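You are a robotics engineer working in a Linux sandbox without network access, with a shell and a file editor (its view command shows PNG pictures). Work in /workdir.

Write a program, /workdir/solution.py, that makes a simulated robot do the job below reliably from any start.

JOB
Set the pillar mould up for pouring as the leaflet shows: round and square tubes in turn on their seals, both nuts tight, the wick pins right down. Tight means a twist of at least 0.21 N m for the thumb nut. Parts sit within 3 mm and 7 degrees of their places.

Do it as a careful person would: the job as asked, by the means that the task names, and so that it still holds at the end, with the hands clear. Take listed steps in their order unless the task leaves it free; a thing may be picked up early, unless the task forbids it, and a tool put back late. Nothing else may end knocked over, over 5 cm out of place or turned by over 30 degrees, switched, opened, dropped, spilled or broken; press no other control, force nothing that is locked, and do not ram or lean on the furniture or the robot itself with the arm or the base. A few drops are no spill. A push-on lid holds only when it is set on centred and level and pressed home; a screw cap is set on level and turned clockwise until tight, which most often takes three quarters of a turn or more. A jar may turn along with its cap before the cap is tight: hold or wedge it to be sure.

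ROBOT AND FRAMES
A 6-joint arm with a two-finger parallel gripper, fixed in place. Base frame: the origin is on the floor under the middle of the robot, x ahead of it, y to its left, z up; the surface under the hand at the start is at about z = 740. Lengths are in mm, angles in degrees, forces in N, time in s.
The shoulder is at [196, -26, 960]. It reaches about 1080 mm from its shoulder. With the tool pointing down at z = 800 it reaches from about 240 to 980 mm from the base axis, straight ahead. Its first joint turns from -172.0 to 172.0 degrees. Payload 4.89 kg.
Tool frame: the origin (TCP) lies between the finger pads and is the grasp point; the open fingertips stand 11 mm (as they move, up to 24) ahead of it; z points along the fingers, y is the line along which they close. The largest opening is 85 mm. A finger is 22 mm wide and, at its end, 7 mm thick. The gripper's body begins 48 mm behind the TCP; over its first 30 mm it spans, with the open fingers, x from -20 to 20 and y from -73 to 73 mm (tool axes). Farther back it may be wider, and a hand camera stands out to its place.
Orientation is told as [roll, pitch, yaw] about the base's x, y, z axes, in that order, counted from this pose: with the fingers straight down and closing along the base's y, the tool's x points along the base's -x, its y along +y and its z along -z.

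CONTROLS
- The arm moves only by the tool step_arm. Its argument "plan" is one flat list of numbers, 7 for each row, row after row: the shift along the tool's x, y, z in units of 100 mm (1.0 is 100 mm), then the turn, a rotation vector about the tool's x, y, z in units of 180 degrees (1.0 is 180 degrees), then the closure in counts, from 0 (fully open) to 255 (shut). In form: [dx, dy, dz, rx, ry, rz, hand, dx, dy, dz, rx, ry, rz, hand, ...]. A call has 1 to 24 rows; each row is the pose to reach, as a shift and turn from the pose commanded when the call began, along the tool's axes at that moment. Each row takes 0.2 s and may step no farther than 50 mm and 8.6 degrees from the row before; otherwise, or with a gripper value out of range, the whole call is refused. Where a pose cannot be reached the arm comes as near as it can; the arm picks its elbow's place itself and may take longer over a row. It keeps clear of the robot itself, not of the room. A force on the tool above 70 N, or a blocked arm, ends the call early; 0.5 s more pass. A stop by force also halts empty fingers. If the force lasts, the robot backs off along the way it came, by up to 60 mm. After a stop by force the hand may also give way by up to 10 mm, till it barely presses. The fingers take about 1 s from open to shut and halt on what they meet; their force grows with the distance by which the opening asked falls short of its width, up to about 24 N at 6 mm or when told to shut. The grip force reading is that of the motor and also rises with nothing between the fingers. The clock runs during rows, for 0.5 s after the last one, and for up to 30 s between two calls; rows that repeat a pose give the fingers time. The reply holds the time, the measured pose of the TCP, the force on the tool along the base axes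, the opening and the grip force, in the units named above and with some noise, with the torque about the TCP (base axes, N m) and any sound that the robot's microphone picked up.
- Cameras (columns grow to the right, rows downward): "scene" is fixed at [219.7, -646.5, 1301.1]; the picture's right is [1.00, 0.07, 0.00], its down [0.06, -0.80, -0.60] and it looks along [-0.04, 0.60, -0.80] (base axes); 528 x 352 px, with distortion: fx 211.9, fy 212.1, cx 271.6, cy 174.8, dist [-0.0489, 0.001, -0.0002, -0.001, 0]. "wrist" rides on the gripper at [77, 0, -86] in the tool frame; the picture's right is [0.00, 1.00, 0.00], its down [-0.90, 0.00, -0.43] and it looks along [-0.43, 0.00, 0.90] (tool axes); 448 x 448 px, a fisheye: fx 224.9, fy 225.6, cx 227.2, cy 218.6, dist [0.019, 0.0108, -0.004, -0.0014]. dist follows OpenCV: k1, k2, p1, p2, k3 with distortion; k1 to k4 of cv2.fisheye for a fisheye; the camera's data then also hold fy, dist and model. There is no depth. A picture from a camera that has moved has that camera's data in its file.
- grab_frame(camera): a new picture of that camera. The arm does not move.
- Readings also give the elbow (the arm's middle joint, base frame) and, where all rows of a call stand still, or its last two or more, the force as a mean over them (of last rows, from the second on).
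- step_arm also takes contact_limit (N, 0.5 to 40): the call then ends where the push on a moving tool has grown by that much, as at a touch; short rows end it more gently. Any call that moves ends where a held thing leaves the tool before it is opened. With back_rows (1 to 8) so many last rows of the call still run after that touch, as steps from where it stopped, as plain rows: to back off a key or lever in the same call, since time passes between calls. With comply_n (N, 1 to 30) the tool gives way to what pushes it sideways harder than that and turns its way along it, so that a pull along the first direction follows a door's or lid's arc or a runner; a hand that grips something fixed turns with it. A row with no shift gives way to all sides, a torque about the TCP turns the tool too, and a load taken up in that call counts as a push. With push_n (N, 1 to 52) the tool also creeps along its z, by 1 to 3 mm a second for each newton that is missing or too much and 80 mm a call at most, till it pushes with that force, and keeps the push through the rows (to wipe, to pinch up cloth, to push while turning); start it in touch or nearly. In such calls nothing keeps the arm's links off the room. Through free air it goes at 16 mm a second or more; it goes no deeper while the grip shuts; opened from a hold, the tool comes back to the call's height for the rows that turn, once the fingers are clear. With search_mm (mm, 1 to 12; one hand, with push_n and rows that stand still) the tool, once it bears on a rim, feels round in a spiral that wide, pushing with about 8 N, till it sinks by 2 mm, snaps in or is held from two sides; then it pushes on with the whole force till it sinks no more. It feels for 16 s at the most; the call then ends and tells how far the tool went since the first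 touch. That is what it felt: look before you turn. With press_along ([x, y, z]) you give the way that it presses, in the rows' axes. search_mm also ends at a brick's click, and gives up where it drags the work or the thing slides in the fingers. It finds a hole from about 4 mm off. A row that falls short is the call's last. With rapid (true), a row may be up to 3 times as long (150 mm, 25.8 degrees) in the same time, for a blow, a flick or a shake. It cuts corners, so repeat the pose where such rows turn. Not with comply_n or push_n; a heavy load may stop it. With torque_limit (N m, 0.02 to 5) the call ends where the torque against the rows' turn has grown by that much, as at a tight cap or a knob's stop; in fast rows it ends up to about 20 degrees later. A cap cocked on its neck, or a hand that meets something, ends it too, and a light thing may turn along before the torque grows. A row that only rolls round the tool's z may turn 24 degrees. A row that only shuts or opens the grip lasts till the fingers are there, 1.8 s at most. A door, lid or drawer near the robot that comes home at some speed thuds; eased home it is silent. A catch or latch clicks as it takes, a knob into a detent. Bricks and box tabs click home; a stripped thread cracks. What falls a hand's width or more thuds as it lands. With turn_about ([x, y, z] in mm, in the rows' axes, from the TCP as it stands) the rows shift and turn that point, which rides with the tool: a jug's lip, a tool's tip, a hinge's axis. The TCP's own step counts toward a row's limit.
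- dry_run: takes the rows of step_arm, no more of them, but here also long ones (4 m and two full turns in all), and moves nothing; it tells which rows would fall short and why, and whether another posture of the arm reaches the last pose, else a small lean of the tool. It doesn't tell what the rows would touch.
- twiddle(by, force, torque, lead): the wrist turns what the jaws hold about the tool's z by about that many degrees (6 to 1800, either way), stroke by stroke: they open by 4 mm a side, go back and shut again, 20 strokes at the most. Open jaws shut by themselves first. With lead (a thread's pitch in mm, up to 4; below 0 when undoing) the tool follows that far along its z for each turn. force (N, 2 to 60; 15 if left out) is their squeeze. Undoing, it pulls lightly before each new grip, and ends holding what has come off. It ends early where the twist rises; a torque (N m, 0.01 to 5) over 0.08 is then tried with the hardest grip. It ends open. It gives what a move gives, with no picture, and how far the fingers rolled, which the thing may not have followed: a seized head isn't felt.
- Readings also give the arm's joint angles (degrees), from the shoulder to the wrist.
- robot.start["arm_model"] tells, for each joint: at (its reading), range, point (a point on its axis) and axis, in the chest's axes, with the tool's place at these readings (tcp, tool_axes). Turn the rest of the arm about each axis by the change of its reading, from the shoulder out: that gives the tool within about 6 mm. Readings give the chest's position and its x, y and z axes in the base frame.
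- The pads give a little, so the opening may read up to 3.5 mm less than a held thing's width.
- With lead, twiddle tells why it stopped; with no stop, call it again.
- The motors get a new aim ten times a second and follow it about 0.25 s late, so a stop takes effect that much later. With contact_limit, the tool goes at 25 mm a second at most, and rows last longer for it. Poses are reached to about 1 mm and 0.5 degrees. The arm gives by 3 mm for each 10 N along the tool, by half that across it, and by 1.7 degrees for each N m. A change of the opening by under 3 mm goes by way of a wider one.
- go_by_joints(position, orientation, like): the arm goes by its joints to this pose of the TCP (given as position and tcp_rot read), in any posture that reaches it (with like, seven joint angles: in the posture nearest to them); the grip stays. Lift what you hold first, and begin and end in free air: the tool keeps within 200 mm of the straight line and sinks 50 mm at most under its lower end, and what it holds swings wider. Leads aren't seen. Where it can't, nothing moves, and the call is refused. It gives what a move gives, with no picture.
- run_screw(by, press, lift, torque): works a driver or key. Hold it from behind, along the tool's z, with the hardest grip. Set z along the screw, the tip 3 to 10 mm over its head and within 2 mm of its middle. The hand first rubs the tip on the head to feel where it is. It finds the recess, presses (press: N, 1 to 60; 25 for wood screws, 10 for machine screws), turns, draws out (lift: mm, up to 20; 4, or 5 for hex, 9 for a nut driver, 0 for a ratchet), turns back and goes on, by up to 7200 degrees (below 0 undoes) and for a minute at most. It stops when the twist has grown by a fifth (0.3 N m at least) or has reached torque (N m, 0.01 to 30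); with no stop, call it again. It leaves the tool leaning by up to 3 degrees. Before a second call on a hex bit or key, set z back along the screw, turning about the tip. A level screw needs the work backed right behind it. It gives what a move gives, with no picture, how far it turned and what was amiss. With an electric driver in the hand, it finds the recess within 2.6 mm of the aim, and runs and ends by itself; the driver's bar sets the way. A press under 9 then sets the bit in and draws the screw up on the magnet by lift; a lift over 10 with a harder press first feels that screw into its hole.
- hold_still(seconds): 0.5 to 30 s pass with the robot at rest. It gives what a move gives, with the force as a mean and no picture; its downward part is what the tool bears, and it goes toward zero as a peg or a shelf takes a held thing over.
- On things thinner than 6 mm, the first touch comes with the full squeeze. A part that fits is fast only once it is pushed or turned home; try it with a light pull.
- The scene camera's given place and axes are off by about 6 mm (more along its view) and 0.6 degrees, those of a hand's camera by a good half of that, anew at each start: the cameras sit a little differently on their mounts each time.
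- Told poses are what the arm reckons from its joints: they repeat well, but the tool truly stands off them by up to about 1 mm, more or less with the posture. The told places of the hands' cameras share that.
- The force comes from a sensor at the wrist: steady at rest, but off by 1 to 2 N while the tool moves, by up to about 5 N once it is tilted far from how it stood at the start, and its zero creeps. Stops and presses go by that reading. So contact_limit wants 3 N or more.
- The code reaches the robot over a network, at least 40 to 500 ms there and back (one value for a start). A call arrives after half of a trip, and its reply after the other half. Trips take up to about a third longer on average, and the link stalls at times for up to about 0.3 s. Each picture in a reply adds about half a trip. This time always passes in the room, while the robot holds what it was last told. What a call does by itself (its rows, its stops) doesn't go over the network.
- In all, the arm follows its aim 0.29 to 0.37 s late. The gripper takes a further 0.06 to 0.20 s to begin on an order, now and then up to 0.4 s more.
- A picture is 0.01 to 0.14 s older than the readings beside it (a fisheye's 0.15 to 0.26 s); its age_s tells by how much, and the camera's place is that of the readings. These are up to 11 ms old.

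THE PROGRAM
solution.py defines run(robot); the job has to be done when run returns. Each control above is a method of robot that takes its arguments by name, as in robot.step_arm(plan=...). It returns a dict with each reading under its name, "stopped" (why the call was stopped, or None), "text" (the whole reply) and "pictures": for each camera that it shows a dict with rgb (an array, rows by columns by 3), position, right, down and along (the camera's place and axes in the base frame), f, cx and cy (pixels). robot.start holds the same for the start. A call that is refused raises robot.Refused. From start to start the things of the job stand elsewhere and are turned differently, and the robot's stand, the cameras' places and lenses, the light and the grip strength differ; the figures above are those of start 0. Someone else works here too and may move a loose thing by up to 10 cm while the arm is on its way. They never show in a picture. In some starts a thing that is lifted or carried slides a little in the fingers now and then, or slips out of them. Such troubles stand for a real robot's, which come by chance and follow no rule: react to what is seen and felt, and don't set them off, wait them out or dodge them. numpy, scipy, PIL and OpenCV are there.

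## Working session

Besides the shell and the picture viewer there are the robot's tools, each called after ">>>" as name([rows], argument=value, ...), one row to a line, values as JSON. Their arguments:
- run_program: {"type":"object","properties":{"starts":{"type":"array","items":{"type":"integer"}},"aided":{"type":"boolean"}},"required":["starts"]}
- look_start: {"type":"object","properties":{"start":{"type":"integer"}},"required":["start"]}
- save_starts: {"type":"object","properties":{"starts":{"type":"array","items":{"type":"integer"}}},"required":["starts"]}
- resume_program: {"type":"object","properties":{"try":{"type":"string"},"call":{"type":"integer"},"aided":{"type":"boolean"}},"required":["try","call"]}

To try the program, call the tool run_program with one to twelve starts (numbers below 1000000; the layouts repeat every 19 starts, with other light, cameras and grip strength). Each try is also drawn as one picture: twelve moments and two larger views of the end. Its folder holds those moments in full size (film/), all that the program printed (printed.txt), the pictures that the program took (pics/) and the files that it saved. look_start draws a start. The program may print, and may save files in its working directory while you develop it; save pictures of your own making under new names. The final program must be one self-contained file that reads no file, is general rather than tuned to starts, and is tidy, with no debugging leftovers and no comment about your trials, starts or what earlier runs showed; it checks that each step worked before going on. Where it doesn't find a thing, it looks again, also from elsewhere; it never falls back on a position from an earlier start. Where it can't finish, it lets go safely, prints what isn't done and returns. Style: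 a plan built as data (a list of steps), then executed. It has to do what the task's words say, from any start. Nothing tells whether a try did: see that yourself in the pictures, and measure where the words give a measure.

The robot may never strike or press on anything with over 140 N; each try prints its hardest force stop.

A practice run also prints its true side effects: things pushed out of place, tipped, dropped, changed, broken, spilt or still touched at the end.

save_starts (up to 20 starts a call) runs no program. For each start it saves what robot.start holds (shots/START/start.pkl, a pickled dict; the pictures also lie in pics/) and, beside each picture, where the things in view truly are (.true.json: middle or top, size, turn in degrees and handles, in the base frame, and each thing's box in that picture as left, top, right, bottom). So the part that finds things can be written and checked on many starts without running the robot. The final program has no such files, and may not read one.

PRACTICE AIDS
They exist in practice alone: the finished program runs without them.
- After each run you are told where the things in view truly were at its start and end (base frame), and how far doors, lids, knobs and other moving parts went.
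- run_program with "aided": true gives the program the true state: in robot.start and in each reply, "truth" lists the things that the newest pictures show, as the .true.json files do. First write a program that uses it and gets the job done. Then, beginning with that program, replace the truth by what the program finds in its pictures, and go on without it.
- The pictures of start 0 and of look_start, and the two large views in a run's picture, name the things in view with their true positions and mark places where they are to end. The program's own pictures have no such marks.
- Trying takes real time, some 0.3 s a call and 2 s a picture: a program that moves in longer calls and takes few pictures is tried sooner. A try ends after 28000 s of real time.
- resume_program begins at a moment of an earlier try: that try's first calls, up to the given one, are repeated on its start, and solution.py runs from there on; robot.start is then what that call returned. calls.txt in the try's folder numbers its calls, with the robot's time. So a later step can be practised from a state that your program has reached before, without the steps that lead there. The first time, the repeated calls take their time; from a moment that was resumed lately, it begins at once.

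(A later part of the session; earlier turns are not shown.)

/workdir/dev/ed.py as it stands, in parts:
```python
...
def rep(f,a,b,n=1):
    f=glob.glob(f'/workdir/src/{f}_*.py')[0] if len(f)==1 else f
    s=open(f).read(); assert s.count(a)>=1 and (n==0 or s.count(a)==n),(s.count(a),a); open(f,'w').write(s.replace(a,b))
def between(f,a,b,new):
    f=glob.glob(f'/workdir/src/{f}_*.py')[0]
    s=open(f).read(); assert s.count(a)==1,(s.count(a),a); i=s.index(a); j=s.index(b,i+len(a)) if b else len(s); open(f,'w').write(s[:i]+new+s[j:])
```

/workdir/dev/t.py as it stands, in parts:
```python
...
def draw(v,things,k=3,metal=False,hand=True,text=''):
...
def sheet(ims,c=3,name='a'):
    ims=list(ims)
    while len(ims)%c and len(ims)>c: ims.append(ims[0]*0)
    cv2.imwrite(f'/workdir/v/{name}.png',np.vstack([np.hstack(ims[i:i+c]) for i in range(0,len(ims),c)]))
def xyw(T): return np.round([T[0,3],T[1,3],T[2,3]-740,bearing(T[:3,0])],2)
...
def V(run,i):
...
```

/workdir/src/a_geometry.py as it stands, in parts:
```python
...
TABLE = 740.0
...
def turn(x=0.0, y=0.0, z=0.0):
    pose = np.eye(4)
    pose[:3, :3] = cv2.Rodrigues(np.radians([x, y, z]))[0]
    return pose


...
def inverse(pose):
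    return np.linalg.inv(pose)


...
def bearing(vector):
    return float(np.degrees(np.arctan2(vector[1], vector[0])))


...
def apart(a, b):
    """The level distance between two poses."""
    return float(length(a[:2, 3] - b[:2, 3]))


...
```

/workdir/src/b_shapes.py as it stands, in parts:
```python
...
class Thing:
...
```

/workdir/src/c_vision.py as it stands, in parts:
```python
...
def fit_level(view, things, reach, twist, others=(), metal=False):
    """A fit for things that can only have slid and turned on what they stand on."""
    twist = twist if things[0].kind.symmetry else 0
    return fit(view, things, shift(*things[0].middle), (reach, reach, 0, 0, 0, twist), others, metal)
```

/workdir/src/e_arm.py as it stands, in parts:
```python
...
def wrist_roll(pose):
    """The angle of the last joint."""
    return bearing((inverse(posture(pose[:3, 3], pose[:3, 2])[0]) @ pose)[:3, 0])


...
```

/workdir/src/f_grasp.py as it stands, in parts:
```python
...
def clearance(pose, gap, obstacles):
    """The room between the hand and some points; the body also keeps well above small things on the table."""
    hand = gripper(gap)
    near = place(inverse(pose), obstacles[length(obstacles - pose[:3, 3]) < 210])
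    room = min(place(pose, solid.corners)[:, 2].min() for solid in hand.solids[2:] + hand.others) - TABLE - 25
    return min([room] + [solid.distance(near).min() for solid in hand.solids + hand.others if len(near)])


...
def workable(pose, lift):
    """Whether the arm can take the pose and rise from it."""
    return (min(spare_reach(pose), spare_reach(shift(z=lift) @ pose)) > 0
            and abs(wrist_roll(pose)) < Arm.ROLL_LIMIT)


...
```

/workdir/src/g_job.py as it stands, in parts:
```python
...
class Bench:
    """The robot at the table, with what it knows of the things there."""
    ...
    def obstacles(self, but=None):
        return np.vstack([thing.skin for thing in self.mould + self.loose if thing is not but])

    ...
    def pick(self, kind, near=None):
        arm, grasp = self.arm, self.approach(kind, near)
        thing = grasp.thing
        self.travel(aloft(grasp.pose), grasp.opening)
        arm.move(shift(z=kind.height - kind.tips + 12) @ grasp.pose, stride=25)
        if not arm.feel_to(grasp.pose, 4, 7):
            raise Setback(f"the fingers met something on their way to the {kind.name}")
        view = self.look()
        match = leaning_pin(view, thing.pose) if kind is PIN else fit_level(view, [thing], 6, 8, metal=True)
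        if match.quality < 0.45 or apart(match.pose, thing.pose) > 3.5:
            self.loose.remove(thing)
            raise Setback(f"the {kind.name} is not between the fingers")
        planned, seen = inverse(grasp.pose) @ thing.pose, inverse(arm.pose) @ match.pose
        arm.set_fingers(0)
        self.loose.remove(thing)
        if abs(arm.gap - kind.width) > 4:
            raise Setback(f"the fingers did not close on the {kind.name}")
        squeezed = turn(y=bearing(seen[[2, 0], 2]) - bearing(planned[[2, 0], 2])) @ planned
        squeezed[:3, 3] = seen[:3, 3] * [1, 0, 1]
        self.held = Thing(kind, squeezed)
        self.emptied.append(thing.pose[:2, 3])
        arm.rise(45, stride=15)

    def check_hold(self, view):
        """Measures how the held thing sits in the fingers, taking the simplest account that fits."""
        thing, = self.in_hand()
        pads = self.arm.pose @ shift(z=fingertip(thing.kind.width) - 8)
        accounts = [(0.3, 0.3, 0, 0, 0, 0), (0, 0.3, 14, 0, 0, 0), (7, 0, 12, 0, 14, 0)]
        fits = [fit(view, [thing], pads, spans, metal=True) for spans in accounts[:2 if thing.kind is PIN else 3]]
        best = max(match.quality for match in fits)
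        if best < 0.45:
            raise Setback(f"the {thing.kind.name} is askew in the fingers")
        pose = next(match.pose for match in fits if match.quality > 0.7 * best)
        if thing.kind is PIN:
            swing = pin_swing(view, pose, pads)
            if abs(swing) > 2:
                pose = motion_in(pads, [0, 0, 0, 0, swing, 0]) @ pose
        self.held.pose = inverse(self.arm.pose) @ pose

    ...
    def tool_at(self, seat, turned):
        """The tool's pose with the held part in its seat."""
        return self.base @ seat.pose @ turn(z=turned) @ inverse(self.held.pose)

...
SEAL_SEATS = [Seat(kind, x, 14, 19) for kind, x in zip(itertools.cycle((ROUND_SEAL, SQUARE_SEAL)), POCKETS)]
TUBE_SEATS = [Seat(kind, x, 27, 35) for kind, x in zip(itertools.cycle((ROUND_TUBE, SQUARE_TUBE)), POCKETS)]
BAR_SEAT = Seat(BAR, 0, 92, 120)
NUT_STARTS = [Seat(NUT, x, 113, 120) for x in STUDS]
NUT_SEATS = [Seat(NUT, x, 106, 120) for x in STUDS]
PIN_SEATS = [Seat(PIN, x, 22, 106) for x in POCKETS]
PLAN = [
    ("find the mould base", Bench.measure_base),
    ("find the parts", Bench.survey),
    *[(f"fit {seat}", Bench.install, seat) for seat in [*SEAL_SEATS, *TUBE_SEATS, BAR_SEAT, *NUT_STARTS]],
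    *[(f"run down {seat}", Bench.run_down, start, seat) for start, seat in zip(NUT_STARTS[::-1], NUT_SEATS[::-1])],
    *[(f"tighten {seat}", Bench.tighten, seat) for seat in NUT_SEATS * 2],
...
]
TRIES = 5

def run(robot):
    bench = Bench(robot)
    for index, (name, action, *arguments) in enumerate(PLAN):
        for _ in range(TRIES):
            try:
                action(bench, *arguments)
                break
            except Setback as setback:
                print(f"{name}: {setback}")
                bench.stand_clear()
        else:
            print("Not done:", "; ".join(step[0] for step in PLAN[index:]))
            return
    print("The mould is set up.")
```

```bash
cd /workdir && cat src/z_dev.py dev/build.py dev/ed.py dev/t.py dev/sv.py dev/zoom.py dev/lg.sh; ls; ls runs 2>/dev/null | tail
```

```text
# ================= dev only
import pickle, time, traceback, sys, base64
_L = open('log.txt', 'w'); _V = []; _B = [None]; _T0 = time.time()
np.set_printoptions(suppress=True, linewidth=200, precision=1)
def log(*a):
    b = _B[0]; print('%6.1f' % (b.arm.reply['time_s'] if b else 0), *a, file=_L); _L.flush()
def xyw(T): return np.array([T[0, 3], T[1, 3], T[2, 3] - 740, bearing(T[:3, 0])])
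def hp(H): return np.r_[H[:3, 3], bearing(-H[[2, 0], 2]), (bearing(H[:3, 0]) + 7.5) % 15 - 7.5]
class _Rob:
    def __init__(s, r): s._r = r; s.start = r.start; s.Refused = r.Refused; s.n = 0; s.truth = None
    def __getattr__(s, k):
        f = getattr(s._r, k)
        def g(**kw):
            s.n += 1; r = f(**kw)
            if k == 'grab_frame': s.pic = r['pictures'].get('wrist'); s.truth = r.get('truth')
            else:
                ex = ' | '.join(l for l in r['text'].split('\n') if l.split(':')[0] not in ('time_s', 'position', 'tcp_rot', 'wrist_force', 'ft_torque', 'finger_gap', 'grasp_force', 'joint angles', 'elbow', "joints allow a turn about the tool's z of", 'chest position', 'chest axes', 'mean force'))
                o = {a: b for a, b in kw.items() if a in ('contact_limit', 'push_n', 'search_mm', 'torque_limit', 'comply_n')}
                if o or ex or abs(r['ft_torque'][2]) > .08 or length(np.array(r['wrist_force'])) > 9:
                    log('    #%d' % s.n, o, r['position'], 'F', r['wrist_force'], 'T', r['ft_torque'], 'gap', r['finger_gap'], 'j6', r['joint angles'][-1], ex[:230])
            return r
        return g
def _wrap(cls, name, after=None, before=None):
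    f = getattr(cls, name)
    def g(self, *a, **k):
        if before: before(self, *a, **k)
        r = f(self, *a, **k)
        if after: after(self, r, *a, **k)
        return r
    setattr(cls, name, g)
def _look(b, v):
    v.i = len(_V); p = dict(b.robot.pic); p['rgb'] = cv2.imencode('.png', p['rgb'])[1]
    rec = dict(pic=p, hand=b.arm.pose, gap=b.arm.gap, mount=b.mount, truth=b.robot.truth, state=_state(b), call=b.robot.n, by=sys._getframe(2).f_code.co_name)
    _V.append(1)
    with open('views.pkl', 'ab') as f: pickle.dump(rec, f)
def _state(b):
    return pickle.loads(pickle.dumps(dict(mount=b.mount, base=b.base, fitted=[(s.kind.name, s.along, s.height, s.entry) for s in b.fitted], loose=[(t.kind.name, t.pose) for t in b.loose], held=b.held and (b.held.kind.name, b.held.pose), emptied=b.emptied, opening=b.arm.opening)))
_wrap(Bench, 'look', _look)
_fit0 = fit; _Q = []
def fit(*a, **k):
    r = _fit0(*a, **k); _Q.append(r); del _Q[:-8]; return r
def _q(*i): return ' '.join('%.2f/%.2f' % (_Q[j].quality, _Q[j].seen) for j in i)
def _tr(b, kind, pose):
    c = place(pose, [0, 0, kind.height / 2]); T = [t for t in b.robot.truth or [] if t['name'].split()[-1] == kind.name.split()[-1] and 'centre' in t]
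    if not T: return ''
    t = min(T, key=lambda t: length(t['centre'] - c)); return 'true-est %s tilt %s' % (t['centre'] - c, t.get('tilt')) if length(t['centre'] - c) < 30 else ''
def _init(b, r, robot):
    _B[0] = b
    if RESUME:
        s = pickle.loads(base64.b64decode(RESUME)); K = {k.name: k for k in (*LOOSE_KINDS, PIN)}
        b.mount, b.base, b.emptied, b.arm.opening = s['mount'], s['base'], s['emptied'], s['opening']
        b.fitted = [Seat(K[n], *a) for n, *a in s['fitted']]
        b.loose = [Thing(K[n], p) for n, p in s['loose']]; b.held = s['held'] and Thing(K[s['held'][0]], s['held'][1])
_wrap(Bench, '__init__', _init)
_wrap(Bench, 'observe', lambda b, r, v: log('  v%d observe' % v.i, ' '.join(str(sum(t.kind is k for t in b.loose)) for k in (*LOOSE_KINDS, PIN))))
_wrap(Bench, 'approach', lambda b, g, *a, **k: log('  grasp', g.thing.kind.name, xyw(g.thing.pose), 'lean %.0f roll %.0f open %d merit %.1f' % (angle_between(g.pose[:3, 2], -UP), wrist_roll(g.pose), g.opening, g.merit), _tr(b, g.thing.kind, g.thing.pose)))
_wrap(Bench, 'pick', lambda b, r, *a, **k: log('  v%d picked' % (len(_V) - 1), hp(b.held.pose), _q(-1), 'gap', b.arm.gap))
_wrap(Bench, 'check_hold', lambda b, r, v: log('  v%d hold  ' % v.i, hp(b.held.pose), _q(-3, -2, -1), 'SLID' if length(b._h0[:3, 3] - b.held.pose[:3, 3]) > 1 else '', _tr(b, b.held.kind, b.in_hand()[0].pose)), lambda b, v: setattr(b, '_h0', b.held.pose))
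_sw0 = pin_swing
def pin_swing(*a):
    r = _sw0(*a); log('  swing', r); return r
_wrap(Bench, 'track_mould', lambda b, r, v: log('  v%d mould' % v.i, xyw(inverse(b._b0) @ _Q[-1].pose) + [0, 0, 740, 0], _q(-1), 'MOVED' if b.base is not b._b0 else ''), lambda b, v: setattr(b, '_b0', b.base))
_wrap(Bench, 'sits', lambda b, r, s, v: log('  v%d sits' % v.i, r, xyw(inverse(b.base @ s.pose) @ _Q[-1].pose) + [0, 0, 740, 0], _q(-1), _tr(b, s.kind, b.base @ s.pose)))
_wrap(Bench, 'let_go', None, lambda b: log('  let go at', (inverse(b.base) @ b.in_hand()[0].pose)[:3, 3]))
def _step(i, name, f):
    def g(b, *a):
        log('STEP', i, name, 'call', b.robot.n, 'real %.0f' % (time.time() - _T0))
        with open('states.pkl', 'ab') as o: pickle.dump((i, b.robot.n, _state(b)), o)
        try: r = f(b, *a)
        except Setback as e: log('SETBACK', str(e)[:150], 'v%d' % (len(_V) - 1), _q(-1) if _Q else '', b.arm.reply['position']); raise
        if i == 0: log('  base', np.round(xyw(b.base), 2).tolist(), b.mount[:3, 3], np.round(rotation_vector(b.mount), 2).tolist())
        return r
    return g
PLAN = [(n, _step(i, n, f), *a) for i, (n, f, *a) in enumerate(PLAN) if i in STEPS]
_run = run
def run(robot):
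    r = _Rob(robot)
    if RESUME: r.start = {**r.hold_still(seconds=.5), 'pictures': r.grab_frame(camera='wrist')['pictures']}
    try: (globals().get('experiment') or _run)(r)
    except Exception: print(traceback.format_exc()[-900:])
    print('sim %.0f real %.0f calls %d views %d' % (_B[0].arm.reply['time_s'], time.time() - _T0, r.n, len(_V)))
"""build.py final | [steps=EXPR] [resume=RUN:STEP] [view=RUN:I] [extra=FILE] [tries=N]"""
import sys,glob,pickle,base64
o=dict(a.split('=',1) for a in sys.argv[1:] if '=' in a)
s=''.join(open(f).read() for f in sorted(glob.glob('/workdir/src/[a-y]_*.py')))
def recs(f):
    f=open(f,'rb')
    while True:
        try: yield pickle.load(f)
        except EOFError: return
if 'final' not in sys.argv:
    R=None; steps=o.get('steps','range(99)')
    if 'resume' in o:
        run,k=o['resume'].split(':'); i,n,st=[r for r in recs(glob.glob(f'/workdir/runs/{run}*/states.pkl')[0]) if r[0]==int(k)][int(o.get('nth',0))]
        R=base64.b64encode(pickle.dumps(st)).decode(); print('resume at call',n); steps=o.get('steps',f'range({k},99)')
    if 'view' in o:
        run,k=o['view'].split(':'); r=list(recs(glob.glob(f'/workdir/runs/{run}*/views.pkl')[0]))[int(k)]
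        R=base64.b64encode(pickle.dumps(r['state'])).decode(); print('resume at call',r['call'])
    s+=f'\n\nRESUME={R!r}\nSTEPS={steps}\n'+(f"TRIES={o['tries']}\n" if 'tries' in o else '')+open('/workdir/src/z_dev.py').read()
    if 'extra' in o: s+=open(o['extra']).read()
compile(s,'solution.py','exec'); open('/workdir/solution.py','w').write(s); print(s.count('\n'),'lines')
import glob
def rep(f,a,b,n=1):
    f=glob.glob(f'/workdir/src/{f}_*.py')[0] if len(f)==1 else f
    s=open(f).read(); assert s.count(a)>=1 and (n==0 or s.count(a)==n),(s.count(a),a); open(f,'w').write(s.replace(a,b))
def between(f,a,b,new):
    f=glob.glob(f'/workdir/src/{f}_*.py')[0]
    s=open(f).read(); assert s.count(a)==1,(s.count(a),a); i=s.index(a); j=s.index(b,i+len(a)) if b else len(s); open(f,'w').write(s[:i]+new+s[j:])
import sys,glob,pickle,time
for f in sorted(glob.glob('/workdir/src/[a-y]_*.py')): exec(compile(open(f).read(),f,'exec'))
_c={}
def load(run):
    if run not in _c: _c[run]=pickle.load(open(glob.glob(f'/workdir/runs/{run}*/shots.pkl' if len(run)==3 else f'/workdir/runs/{run}/shots.pkl')[0],'rb'))
    return _c[run]
def campose(p):
    T=shift(*p['position']); T[:3,:3]=Rotation.from_matrix(np.c_[p['right'],p['down'],p['along']]).as_matrix(); return T
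def toolpose(r):
    T=shift(*r['position']); T[:3,:3]=Rotation.from_euler('xyz',r['tcp_rot'],degrees=True).as_matrix()@np.diag([-1.,1,-1]); return T
_x=np.load('/workdir/dev/x1.npy'); M1=shift(*_x[9:12])@turn(*-_x[12:15])
def getview(run,name,mount=None,gap=None):
    s=load(run)[name]; st=int(run.split('start')[1]) if 'start' in run else 1
    d=pickle.load(open(f'/workdir/shots/{st}/start.pkl','rb'))
    rel=inverse(campose(d['pictures']['wrist']))@toolpose(d)
    p=s['pictures']['wrist']
    if mount is None: mount=M1 if st==1 else np.eye(4)
    v=View(p,Thing(gripper(round(s.get('gap',85) if gap is None else gap)),campose(p)@rel),mount); v.raw=p['rgb']; v.truth=s.get('truth'); v.name=name
    return v
KN={'mould base':BASE,'round mould seal':ROUND_SEAL,'square mould seal':SQUARE_SEAL,'round mould tube':ROUND_TUBE,'square mould tube':SQUARE_TUBE,'clamp bar':BAR,'thumb nut':NUT,'wick pin':PIN,'pin holder':RACK}
def truth(T):
    return [Thing(KN[t['name']],on_table(*t['centre'][:2],t.get('yaw',0),t['foot_top_z'][0]-740)) for t in T if t['name'] in KN]
def draw(v,things,k=3,metal=False,hand=True,text=''):
    im=cv2.resize(np.uint8(np.clip(v.rgb[:,:,::-1],0,1.3)**.8*205),None,fx=k,fy=k,interpolation=cv2.INTER_CUBIC)
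    if hand:
        m=cv2.resize(v.clear_of_hand,None,fx=k,fy=k)>.5
        im[cv2.morphologyEx(np.uint8(m),cv2.MORPH_GRADIENT,np.ones((2,2)))>0]=(255,255,0)
    for t in things:
        e=Edges(v,[t],[o for o in things if o is not t],metal)
        for p,n in zip(e.pixels,e.normals):
            q=(p+.5)*k-.5
            cv2.circle(im,tuple(np.int32(np.round(q*4))),4,(0,255,255) if t.kind is not NUT else (255,0,255),-1,cv2.LINE_AA,2)
    cv2.putText(im,text,(5,25),0,.8,(0,0,255),2)
    return im
def sheet(ims,c=3,name='a'):
    ims=list(ims)
    while len(ims)%c and len(ims)>c: ims.append(ims[0]*0)
    cv2.imwrite(f'/workdir/v/{name}.png',np.vstack([np.hstack(ims[i:i+c]) for i in range(0,len(ims),c)]))
def xyw(T): return np.round([T[0,3],T[1,3],T[2,3]-740,bearing(T[:3,0])],2)
np.set_printoptions(suppress=True,linewidth=200,precision=2)
def recs(f):
    f=open(f,'rb')
    while True:
        try: yield pickle.load(f)
        except EOFError: return
KK={k.name:k for k in KN.values()}
def views(run):
    if run not in _c: _c[run]=list(recs(glob.glob(f'/workdir/runs/{run}'+('*' if len(run)==3 else '')+'/views.pkl')[0]))
    return _c[run]
class FakeArm: pass
def V(run,i):
    r=views(run)[i]; p=dict(r['pic']); p['rgb']=cv2.imdecode(p['rgb'],1)
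    v=View(p,Thing(gripper(round(r['gap'])),r['hand']),r['mount']); v.truth=r['truth']; v.raw=p['rgb']; v.by=r['by']; s=r['state']
    b=Bench.__new__(Bench); b.arm=FakeArm(); b.arm.pose=b.arm.aim=r['hand']; b.arm.gap=r['gap']
    b.mount,b.base,b.emptied=s['mount'],s['base'],list(s['emptied'])
    b.fitted=[Seat(KK[n],*a) for n,*a in s['fitted'] if len(a)==3]
    b.loose=[Thing(KK[n],p) for n,p in s['loose']]; b.held=s['held'] and Thing(KK[s['held'][0]],s['held'][1]); v.b=b
    return v
"""sv.py RUN scale i j k ... : logged views with the believed things drawn (prefix r = raw)"""
exec(open('/workdir/dev/t.py').read())
k=float(sys.argv[2]); ims=[]
for a in sys.argv[3:]:
    v=V(sys.argv[1],int(a.lstrip('r'))); b=v.b
    ims.append(draw(v,[] if a[0]=='r' or b.base is None else b.mould+b.loose+b.in_hand(),k,hand=False,text=a+' '+v.by)[:int(370*k)])
sheet(ims,max(1,int(1900//(448*k))))
"""zoom.py RUN i j ... : the region between the fingers"""
exec(open('/workdir/dev/t.py').read())
ims=[]
for a in sys.argv[2:]:
    v=V(sys.argv[1],int(a.lstrip('r'))); im=draw(v,[] if a[0]=='r' else v.b.in_hand(),4,metal=True,hand=False)[680:1260,690:1090].copy(); cv2.putText(im,a,(5,25),0,.8,(0,0,255),2); ims.append(im)
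sheet(ims,5)
#!/bin/bash
# lg.sh RUN fromstep tostep [width]
awk -v a="STEP $2 " -v b="STEP $3 " 'index($0,b){exit} index($0,a){on=1} on' /workdir/runs/$1/log.txt | sed "s/ mm from the middle//; s/  */ /g; s/{'contact_limit': /{c/; s/stopped in row/st/; s/the force on the tool changed.*/force/" | cut -c1-${4:-170}
dev
pics
runs
shots
solution.py
src
start0
v
008_start1
009_start0
009_start11
009_start13
009_start2
009_start5
009_start6
010_start1
010_start2
010_start5
```

```bash
cd /workdir; ls runs/010_start1; cat runs/010_start1/printed.txt | cut -c1-300
```

```text
calls.txt
film
film.png
log.txt
pics
printed.txt
solution.py
states.pkl
views.pkl
tighten the thumb nut +156 mm from the middle: the thumb nut +156 mm from the middle is not tight yet
tighten the thumb nut +156 mm from the middle: the thumb nut +156 mm from the middle is not tight yet
Not done: tighten the thumb nut +156 mm from the middle; tighten the thumb nut -156 mm from the middle; tighten the thumb nut +156 mm from the middle; tighten the thumb nut -156 mm from the middle; fit the wick pin -116 mm from the middle; fit the wick pin -58 mm from the middle; fit the wick pin +0
sim 683 real 1096 calls 394 views 75
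```

```bash
cd /workdir && cat > /tmp/e.py <<'EOF'
exec(open('/workdir/dev/ed.py').read())
rep('g','''        squeezed = turn(y=bearing(seen[[2, 0], 2]) - bearing(planned[[2, 0], 2])) @ planned
''','''        squeezed = turn(y=np.clip(np.degrees(planned[0, 2] - seen[0, 2]), -1.5, 1.5)) @ planned
''')
rep('g','''            if abs(swing) > 2:''','''            if 2 < abs(swing) < 25:''')
rep('g','''            print("Not done:", "; ".join(step[0] for step in PLAN[index:]))
''','''            print("Not done:", "; ".join(dict.fromkeys(step[0] for step in PLAN[index:])))
''')
between('g','PLAN = [','TRIES = 5','''PLAN = [
    ("find the mould base", Bench.measure_base),
    ("find the parts", Bench.survey),
    *[("fit the seals", Bench.install, seat) for seat in SEAL_SEATS],
    *[("fit the tubes", Bench.install, seat) for seat in TUBE_SEATS],
    ("fit the clamp bar", Bench.install, BAR_SEAT),
    *[("put the nuts on", Bench.install, seat) for seat in NUT_STARTS],
    *[("run the nuts down", Bench.run_down, start, seat) for start, seat in zip(NUT_STARTS[::-1], NUT_SEATS[::-1])],
    *[("tighten the nuts", Bench.tighten, seat) for seat in NUT_SEATS * 2],
    *[("fit the wick pins", Bench.install, seat) for seat in PIN_SEATS],
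    ("take the hand away", Bench.stand_clear),
]
''')
EOF
python3 /tmp/e.py && cat > /tmp/c.py <<'EOF'
exec(open('/workdir/dev/t.py').read())
planned=turn(y=180); seen=turn(y=1)@planned
print(bearing(seen[[2, 0], 2]) - bearing(planned[[2, 0], 2]), np.degrees(planned[0, 2] - seen[0, 2]))
EOF
python3 /tmp/c.py; python3 dev/build.py tries=2
```

```text
-359.0 0.9999492312032947
1258 lines
```

>>> run_program(starts=[1,3,5], aided=true)

```text
start 1: the program ran to its end; ended at 619 s after 371 calls; force stops 0; side effects: none; picture: runs/011_start1/film.png
truly, at the start (base frame, mm): mould base middle [658.0, -412.0, 800.0], turned -139.0 degrees; round mould seal middle [734.0, -139.0, 750.0], turned -27.0 degrees; round mould tube middle [795.0, -1.0, 772.0], turned 177.0 degrees; wick pin middle [397.0, -591.0, 799.0], turned -134.0 degrees; square mould seal middle [697.0, -227.0, 750.0], turned -8.0 degrees; square mould tube middle [814.0, -191.0, 772.0], turned -136.0 degrees; wick pin middle [427.0, -622.0, 799.0], turned -134.0 degrees; round mould seal middle [612.0, -310.0, 750.0], turned 61.0 degrees; round mould tube middle [884.0, -116.0, 772.0], turned 142.0 degrees; wick pin middle [462.0, -654.0, 799.0], turned -134.0 degrees; square mould seal middle [404.0, -421.0, 750.0], turned -164.0 degrees; square mould tube middle [954.0, -211.0, 772.0], turned -86.0 degrees; wick pin middle [492.0, -685.0, 799.0], turned -134.0 degrees; round mould seal middle [540.0, -268.0, 750.0], turned -116.0 degrees; round mould tube middle [867.0, -270.0, 772.0], turned -130.0 degrees; wick pin middle [525.0, -715.0, 799.0], turned -134.0 degrees
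truly, at the end (base frame, mm): mould base middle [658.0, -412.0, 800.0], turned -139.0 degrees; wick pin middle [397.0, -591.0, 799.0], turned -134.0 degrees; square mould tube middle [614.0, -449.0, 799.0], turned 131.0 degrees; wick pin middle [427.0, -622.0, 799.0], turned -134.0 degrees; round mould seal middle [570.0, -487.0, 764.0], turned -139.0 degrees; round mould tube middle [658.0, -412.0, 799.0], turned 93.0 degrees; wick pin middle [462.0, -654.0, 799.0], turned -134.0 degrees; square mould tube middle [703.0, -374.0, 799.0], turned 41.0 degrees; wick pin middle [492.0, -685.0, 799.0], turned -134.0 degrees; round mould tube middle [570.0, -487.0, 799.0], turned 30.0 degrees; wick pin middle [525.0, -715.0, 799.0], turned -134.0 degrees; clamp bar middle [658.0, -411.0, 839.0], turned 41.0 degrees; thumb nut middle [540.0, -513.0, 853.0], turned 154.0 degrees; pin holder middle [461.0, -654.0, 760.0], turned -44.0 degrees; mould leaflet middle [889.0, -614.0, 873.0], turned -133.0 degrees
fit the clamp bar: the clamp bar is not between the fingers
tighten the nuts: the thumb nut -156 mm from the middle is not tight yet
tighten the nuts: the thumb nut -156 mm from the middle is not tight yet
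Not done: tighten the nuts; fit the wick pins; take the hand away
sim 619 real 1057 calls 371 views 82

start 3: the program ran to its end; ended at 204 s after 135 calls; force stops 0; side effects: none; picture: runs/011_start3/film.png
truly, at the start (base frame, mm): mould base middle [639.0, -459.0, 800.0], turned -132.0 degrees; round mould seal middle [667.0, -162.0, 750.0], turned -151.0 degrees; round mould tube middle [759.0, -88.0, 772.0], turned 59.0 degrees; wick pin middle [375.0, -610.0, 799.0], turned -139.0 degrees; square mould seal middle [580.0, -365.0, 750.0], turned 153.0 degrees; square mould tube middle [657.0, -325.0, 772.0], turned -137.0 degrees; wick pin middle [402.0, -644.0, 799.0], turned -139.0 degrees; round mould seal middle [353.0, -445.0, 750.0], turned -69.0 degrees; round mould tube middle [842.0, -179.0, 772.0], turned 53.0 degrees; wick pin middle [434.0, -678.0, 799.0], turned -139.0 degrees; square mould seal middle [461.0, -455.0, 750.0], turned 158.0 degrees; square mould tube middle [964.0, -437.0, 772.0], turned 143.0 degrees; wick pin middle [461.0, -711.0, 799.0], turned -139.0 degrees; round mould seal middle [483.0, -306.0, 750.0], turned 38.0 degrees; round mould tube middle [786.0, -262.0, 772.0], turned -115.0 degrees; wick pin middle [492.0, -744.0, 799.0], turned -139.0 degrees
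truly, at the end (base frame, mm): mould base middle [639.0, -459.0, 800.0], turned -132.0 degrees; round mould seal middle [639.0, -459.0, 764.0], turned 138.0 degrees; round mould tube middle [759.0, -88.0, 772.0], turned 59.0 degrees; wick pin middle [375.0, -610.0, 799.0], turned -139.0 degrees; square mould seal middle [600.0, -501.0, 764.0], turned 138.0 degrees; square mould tube middle [657.0, -325.0, 772.0], turned -137.0 degrees; wick pin middle [402.0, -644.0, 799.0], turned -139.0 degrees; round mould seal middle [353.0, -445.0, 750.0], turned -70.0 degrees; round mould tube middle [842.0, -179.0, 772.0], turned 53.0 degrees; wick pin middle [434.0, -678.0, 799.0], turned -139.0 degrees; square mould seal middle [678.0, -416.0, 764.0], turned -42.0 degrees; square mould tube middle [964.0, -437.0, 772.0], turned 143.0 degrees; wick pin middle [461.0, -711.0, 799.0], turned -139.0 degrees; round mould seal middle [562.0, -545.0, 764.0], turned -132.0 degrees; round mould tube middle [786.0, -262.0, 772.0], turned -115.0 degrees; wick pin middle [492.0, -744.0, 799.0], turned -139.0 degrees
fit the seals: the hand has no room to fit the round seal +116 mm from the middle
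fit the seals: the hand has no room to fit the round seal +116 mm from the middle
Not done: fit the seals; fit the tubes; fit the clamp bar; put the nuts on; run the nuts down; tighten the nuts; fit the wick pins; take the hand away
sim 204 real 246 calls 135 views 37

start 5: the program ran to its end; ended at 623 s after 395 calls; force stops 0; side effects: none; picture: runs/011_start5/film.png
truly, at the start (base frame, mm): mould base middle [537.0, -330.0, 800.0], turned -131.0 degrees; round mould seal middle [456.0, -139.0, 750.0], turned -49.0 degrees; round mould tube middle [586.0, -19.0, 772.0], turned -148.0 degrees; wick pin middle [246.0, -463.0, 799.0], turned -141.0 degrees; square mould seal middle [514.0, -197.0, 750.0], turned -104.0 degrees; square mould tube middle [665.0, -132.0, 772.0], turned -132.0 degrees; wick pin middle [271.0, -498.0, 799.0], turned -141.0 degrees; round mould seal middle [388.0, -314.0, 750.0], turned -122.0 degrees; round mould tube middle [854.0, -166.0, 772.0], turned -78.0 degrees; wick pin middle [302.0, -533.0, 799.0], turned -141.0 degrees; square mould seal middle [333.0, -388.0, 750.0], turned -160.0 degrees; square mould tube middle [814.0, -253.0, 772.0], turned -59.0 degrees; wick pin middle [327.0, -568.0, 799.0], turned -141.0 degrees; round mould seal middle [420.0, -229.0, 750.0], turned -160.0 degrees; round mould tube middle [672.0, -331.0, 772.0], turned -129.0 degrees; wick pin middle [357.0, -602.0, 799.0], turned -142.0 degrees
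truly, at the end (base frame, mm): mould base middle [537.0, -330.0, 800.0], turned -132.0 degrees; round mould seal middle [614.0, -243.0, 764.0], turned -41.0 degrees; round mould tube middle [537.0, -330.0, 799.0], turned 170.0 degrees; square mould seal middle [499.0, -373.0, 764.0], turned -132.0 degrees; square mould tube middle [577.0, -286.0, 799.0], turned -42.0 degrees; wick pin middle [271.0, -498.0, 799.0], turned -141.0 degrees; round mould seal middle [537.0, -330.0, 764.0], turned -132.0 degrees; round mould tube middle [613.0, -242.0, 799.0], turned -100.0 degrees; wick pin middle [302.0, -533.0, 799.0], turned -141.0 degrees; square mould seal middle [576.0, -286.0, 764.0], turned -42.0 degrees; square mould tube middle [498.0, -373.0, 799.0], turned -132.0 degrees; wick pin middle [327.0, -568.0, 799.0], turned -141.0 degrees; round mould seal middle [460.0, -416.0, 764.0], turned 48.0 degrees; round mould tube middle [460.0, -417.0, 799.0], turned 55.0 degrees; wick pin middle [357.0, -602.0, 799.0], turned -142.0 degrees; clamp bar middle [538.0, -329.0, 839.0], turned -132.0 degrees
fit the tubes: the square tube is not between the fingers
tighten the nuts: the thumb nut -156 mm from the middle is not tight yet
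tighten the nuts: the thumb nut -156 mm from the middle is not tight yet
Not done: tighten the nuts; fit the wick pins; take the hand away
sim 623 real 1230 calls 395 views 78
```

```bash
cd /workdir && dev/lg.sh 011_start1 15 99 200 | cut -c1-200 | tail -70
```

```text
 428.5 STEP 15 run the nuts down call 289 real 622
 432.7 #292 {c7} [776.6, -310.0, 881.3] F [0.0, -0.6, -0.1] T [0.09, 0.0, 0.02] gap 39.1 j6 -156.0 
 435.7 #294 {'torque_limit': 0.1} [776.8, -310.3, 880.0] F [-0.1, 0.2, 0.1] T [0.03, -0.01, 0.04] gap 29.5 j6 155.8 
 445.9 #298 {'torque_limit': 0.1} [776.8, -310.2, 879.2] F [-0.5, -0.8, 0.4] T [0.12, -0.06, 0.03] gap 28.3 j6 156.0 
 456.8 #302 {'torque_limit': 0.1} [777.0, -310.2, 878.1] F [-0.4, -1.0, 0.2] T [0.16, -0.04, 0.02] gap 29.5 j6 155.9 
 468.1 #306 {'torque_limit': 0.1} [777.1, -310.4, 876.7] F [0.6, -0.4, -0.1] T [0.03, 0.07, 0.03] gap 29.3 j6 155.9 
 477.8 #310 {'torque_limit': 0.1} [777.3, -310.3, 876.1] F [0.6, -0.8, 0.3] T [0.06, 0.03, 0.03] gap 29.3 j6 156.1 
 488.3 #314 {'torque_limit': 0.1} [777.3, -310.1, 874.8] F [-0.2, -1.2, 0.0] T [0.16, -0.01, 0.02] gap 29.5 j6 156.1 
 499.1 #318 {'torque_limit': 0.1} [776.9, -310.3, 873.7] F [-0.4, -1.0, 0.1] T [0.14, -0.01, 0.08] gap 28.8 j6 155.9 
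 510.2 #322 {'torque_limit': 0.1} [776.8, -310.2, 874.2] F [0.9, -1.1, 0.4] T [0.2, 0.14, -0.05] gap 28.3 j6 -123.4 st 4: the torque grew by the amount asked; the commanded pose is now the measured on
 512.6 STEP 16 run the nuts down call 323 real 846
 517.1 #327 {c7} [540.2, -513.9, 881.5] F [0.0, -1.3, 0.2] T [0.18, -0.01, 0.01] gap 38.4 j6 -156.2 
 520.1 #329 {'torque_limit': 0.1} [540.2, -513.5, 880.3] F [-0.2, -1.5, -1.0] T [0.18, -0.01, 0.03] gap 29.5 j6 156.0 
 530.9 #333 {'torque_limit': 0.1} [540.2, -513.6, 879.2] F [0.5, -0.9, -0.5] T [0.09, 0.08, 0.04] gap 28.3 j6 156.2 
 541.8 #337 {'torque_limit': 0.1} [540.0, -513.6, 878.0] F [-0.5, -1.1, 0.4] T [0.14, -0.05, 0.04] gap 29.5 j6 155.8 
 552.4 #341 {'torque_limit': 0.1} [540.0, -513.4, 877.3] F [-0.2, -1.1, 0.2] T [0.11, -0.03, 0.04] gap 29.3 j6 156.0 
 562.4 #345 {'torque_limit': 0.1} [539.8, -513.1, 875.8] F [-2.9, 1.2, -0.1] T [0.05, 0.07, 0.04] gap 28.3 j6 156.0 
 573.0 #349 {'torque_limit': 0.1} [540.0, -513.3, 874.8] F [-0.2, -1.9, -0.2] T [0.14, -0.01, 0.05] gap 29.5 j6 156.0 
 585.7 #353 {'torque_limit': 0.1} [540.2, -513.1, 873.6] F [0.1, -0.6, 0.5] T [0.12, 0.01, -0.1] gap 28.3 j6 109.0 st 12: the torque grew by the amount asked; the commanded pose is now the measured on
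 591.6 STEP 17 tighten the nuts call 354 real 1019
 601.0 #359 {c7} [540.0, -513.4, 874.0] F [0.1, -0.9, 0.4] T [0.12, 0.0, 0.03] gap 38.4 j6 -119.9 
 604.4 #361 {'torque_limit': 0.2} [539.7, -513.3, 874.1] F [0.4, -1.3, -0.5] T [0.18, 0.04, -0.13] gap 29.3 j6 -101.6 st 3: the torque grew by the amount asked; the commanded pose is now the measured 
 607.1 SETBACK the thumb nut -156 is not tight yet v81 0.96/0.98 [539.7, -513.3, 874.2]
 609.1 STEP 17 tighten the nuts call 364 real 1039
 610.7 #366 {c7} [540.1, -513.6, 874.3] F [0.6, -0.4, -0.3] T [0.05, 0.08, 0.02] gap 38.4 j6 -119.9 
 614.1 #368 {'torque_limit': 0.2} [540.0, -513.4, 874.4] F [0.4, -1.2, -0.1] T [0.17, 0.0, -0.19] gap 28.3 j6 -106.1 st 3: the torque grew by the amount asked; the commanded pose is now the measured o
 616.9 SETBACK the thumb nut -156 is not tight yet v81 0.96/0.98 [540.0, -513.4, 874.4]
```

```bash
cd /workdir && grep -h -B4 SETBACK runs/011_start3/log.txt | cut -c1-200; grep -h -B4 'not between' runs/011_start[15]/log.txt | cut -c1-200; grep -h 'SLID\|MOVED\|left the\|thud' runs/011_*/log.txt | cut -c1-200
```

```text
 154.7   v31 observe 1 0 3 3 1 2 1 5
 154.7   grasp round seal [ 352.1 -443.9    0.    21.6] lean 0 roll -93 open 62 merit 8.0 true-est [ 0.9 -1.1 -0.5] tilt 0
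 158.6     #106 {'contact_limit': 7} [352.2, -443.8, 767.9] F [0.5, 0.1, 0.2] T [-0.03, 0.08, 0.01] gap 61.9 j6 -92.7 
 164.1   v32 picked [-0.4 -0.  27.9  0.   0. ] 0.92/0.99 gap 46.0
 164.1 SETBACK the hand has no room to fit the round seal +116 mm from the middle v32 0.92/0.99 [351.9, -443.8, 812.8]
--
 179.3   v34 observe 1 0 3 3 1 2 1 5
 179.3   grasp round seal [ 352.3 -444.1    0.    20.5] lean 0 roll -92 open 62 merit 8.0 true-est [-0.3 -0.9 -0.5] tilt 0
 183.0     #123 {'contact_limit': 7} [352.8, -443.8, 767.6] F [1.2, 0.5, 0.1] T [-0.09, 0.17, 0.02] gap 61.9 j6 -91.7 
 189.2   v35 picked [ 0.3  0.  27.6  0.   0. ] 0.95/0.99 gap 46.0
 189.2 SETBACK the hand has no room to fit the round seal +116 mm from the middle v35 0.95/0.99 [352.6, -443.8, 812.5]
 322.7 STEP 12 fit the clamp bar call 216 real 438
 325.5   v61 observe 0 0 0 0 1 2 1 5
 325.5   grasp clamp bar [ 794.  -440.8    0.    43. ] lean 0 roll -83 open 36 merit 8.0 
 329.2     #222 {'contact_limit': 7} [793.2, -439.9, 766.5] F [0.3, -0.5, -0.7] T [0.07, 0.04, 0.01] gap 35.5 j6 -82.8 
 331.2 SETBACK the clamp bar is not between the fingers v62 0.59/0.52 [793.2, -439.9, 766.5]
--
 206.9 STEP 8 fit the tubes call 142 real 276
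 211.1   v41 observe 0 0 1 2 1 2 1 5
 211.1   grasp square tube [ 664.4 -130.7    0.    48.3] lean 0 roll 17 open 58 merit 8.0 true-est [ 0.6 -1.3 -0.5] tilt 0
 214.1     #148 {'contact_limit': 7} [664.6, -130.5, 805.4] F [-0.5, 0.2, 0.1] T [-0.07, -0.05, 0.02] gap 58.0 j6 17.1 
 216.6 SETBACK the square tube is not between the fingers v42 0.15/0.93 [664.6, -130.5, 805.4]
```

```bash
cd /workdir && cat > /tmp/c.py <<'EOF'
exec(open('/workdir/dev/t.py').read())
v=V('011_start3',33); b=v.b
seat=SEAL_SEATS[4]; print(xyw(b.base), b.held)
across = 90 - bearing(inverse(b.held.pose)[:3, 1])
ob=b.obstacles(); ob=ob[ob[:,2]>TABLE+20]
for t in (across,across+180):
    p=b.tool_at(seat,t); print(t,workable(p,15),wrist_roll(p),clearance(p,58,ob))
    for th in b.mould+b.loose:
        s=th.skin; s=s[s[:,2]>TABLE+20]
        if len(s) and clearance(p,58,s)<8: print('   ',th.kind.name,xyw(inverse(b.base)@th.pose),clearance(p,58,s))
ims=[]
for run,i in (('011_start5',42),('011_start1',62)):
    v=V(run,i); b=v.b
    th=min(b.loose,key=lambda t:apart(t.pose,b.arm.pose))
    m=fit_level(v,[th],6,8,metal=True); print(m.quality,xyw(inverse(th.pose)@m.pose))
    for r,tw in ((1,1),(3,3),(4,6)):
      for metal in (True,False):
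        m2=fit_level(v,[th],r,tw,metal=metal); print('  ',r,metal,m2.quality,xyw(inverse(th.pose)@m2.pose))
    ims+=[draw(v,[th],2,metal=True),draw(v,[Thing(th.kind,m.pose)],2,metal=True)]
sheet(ims,2)
EOF
python3 /tmp/c.py
```

```text
[ 638.43 -458.3     0.     47.96] Thing(kind=Kind(name='round seal', shade='red', solids=[<__main__.Solid object at 0x7fed55fb5570>, <__main__.Solid object at 0x7fed3bbfbd90>], others=[], openings=[], symmetry=90, width=46, tips=6), pose=array([[-1. ,  0. , -0. , -0.4],
       [ 0. ,  1. ,  0. , -0. ],
       [ 0. , -0. , -1. , 27.9],
       [ 0. ,  0. ,  0. ,  1. ]]))
0.0 True -87.78329859520332 -6.515290000000022
    mould base [  -0.    0. -740.   -0.] 4.396010845017841
    square tube [ 110.98   76.57 -740.     -5.41] -1.4496861202672449
    square tube [ 109.95   35.61 -740.     -8.66] -6.515290000000022
180.0 True 92.27862847447446 -6.515290000000022
    mould base [  -0.    0. -740.   -0.] 3.624373154982166
    square tube [ 110.98   76.57 -740.     -5.41] -1.449686120267323
    square tube [ 109.95   35.61 -740.     -8.66] -6.515290000000022
0.1477326054416013 [   4.1    -0.41 -740.      1.  ]
   1 True 0.13696355204657493 [   0.36   -1.03 -740.     -0.24]
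   1 False 0.13082156499431025 [   0.38   -0.65 -740.     -0.32]
   3 True 0.12850055835660204 [   3.96   -0.77 -740.     -0.32]
   3 False 0.13720966976320031 [   0.02    3.34 -740.     -0.81]
   4 True 0.1331876689343842 [   4.09   -0.99 -740.     -0.82]
   4 False 0.13446479711378181 [   0.09    3.32 -740.     -0.59]
0.5878207811520839 [   2.32   -3.18 -740.     -0.02]
   1 True 0.5491230696156258 [  -0.41   -3.18 -740.     -0.01]
   1 False 0.5491230696156258 [  -0.41   -3.18 -740.     -0.01]
   3 True 0.5845970769090549 [   2.04   -3.19 -740.     -0.02]
   3 False 0.5845970769090549 [   2.04   -3.19 -740.     -0.02]
   4 True 0.5853315283846767 [   2.15   -3.19 -740.     -0.02]
   4 False 0.5853315283846767 [   2.15   -3.19 -740.     -0.02]
```

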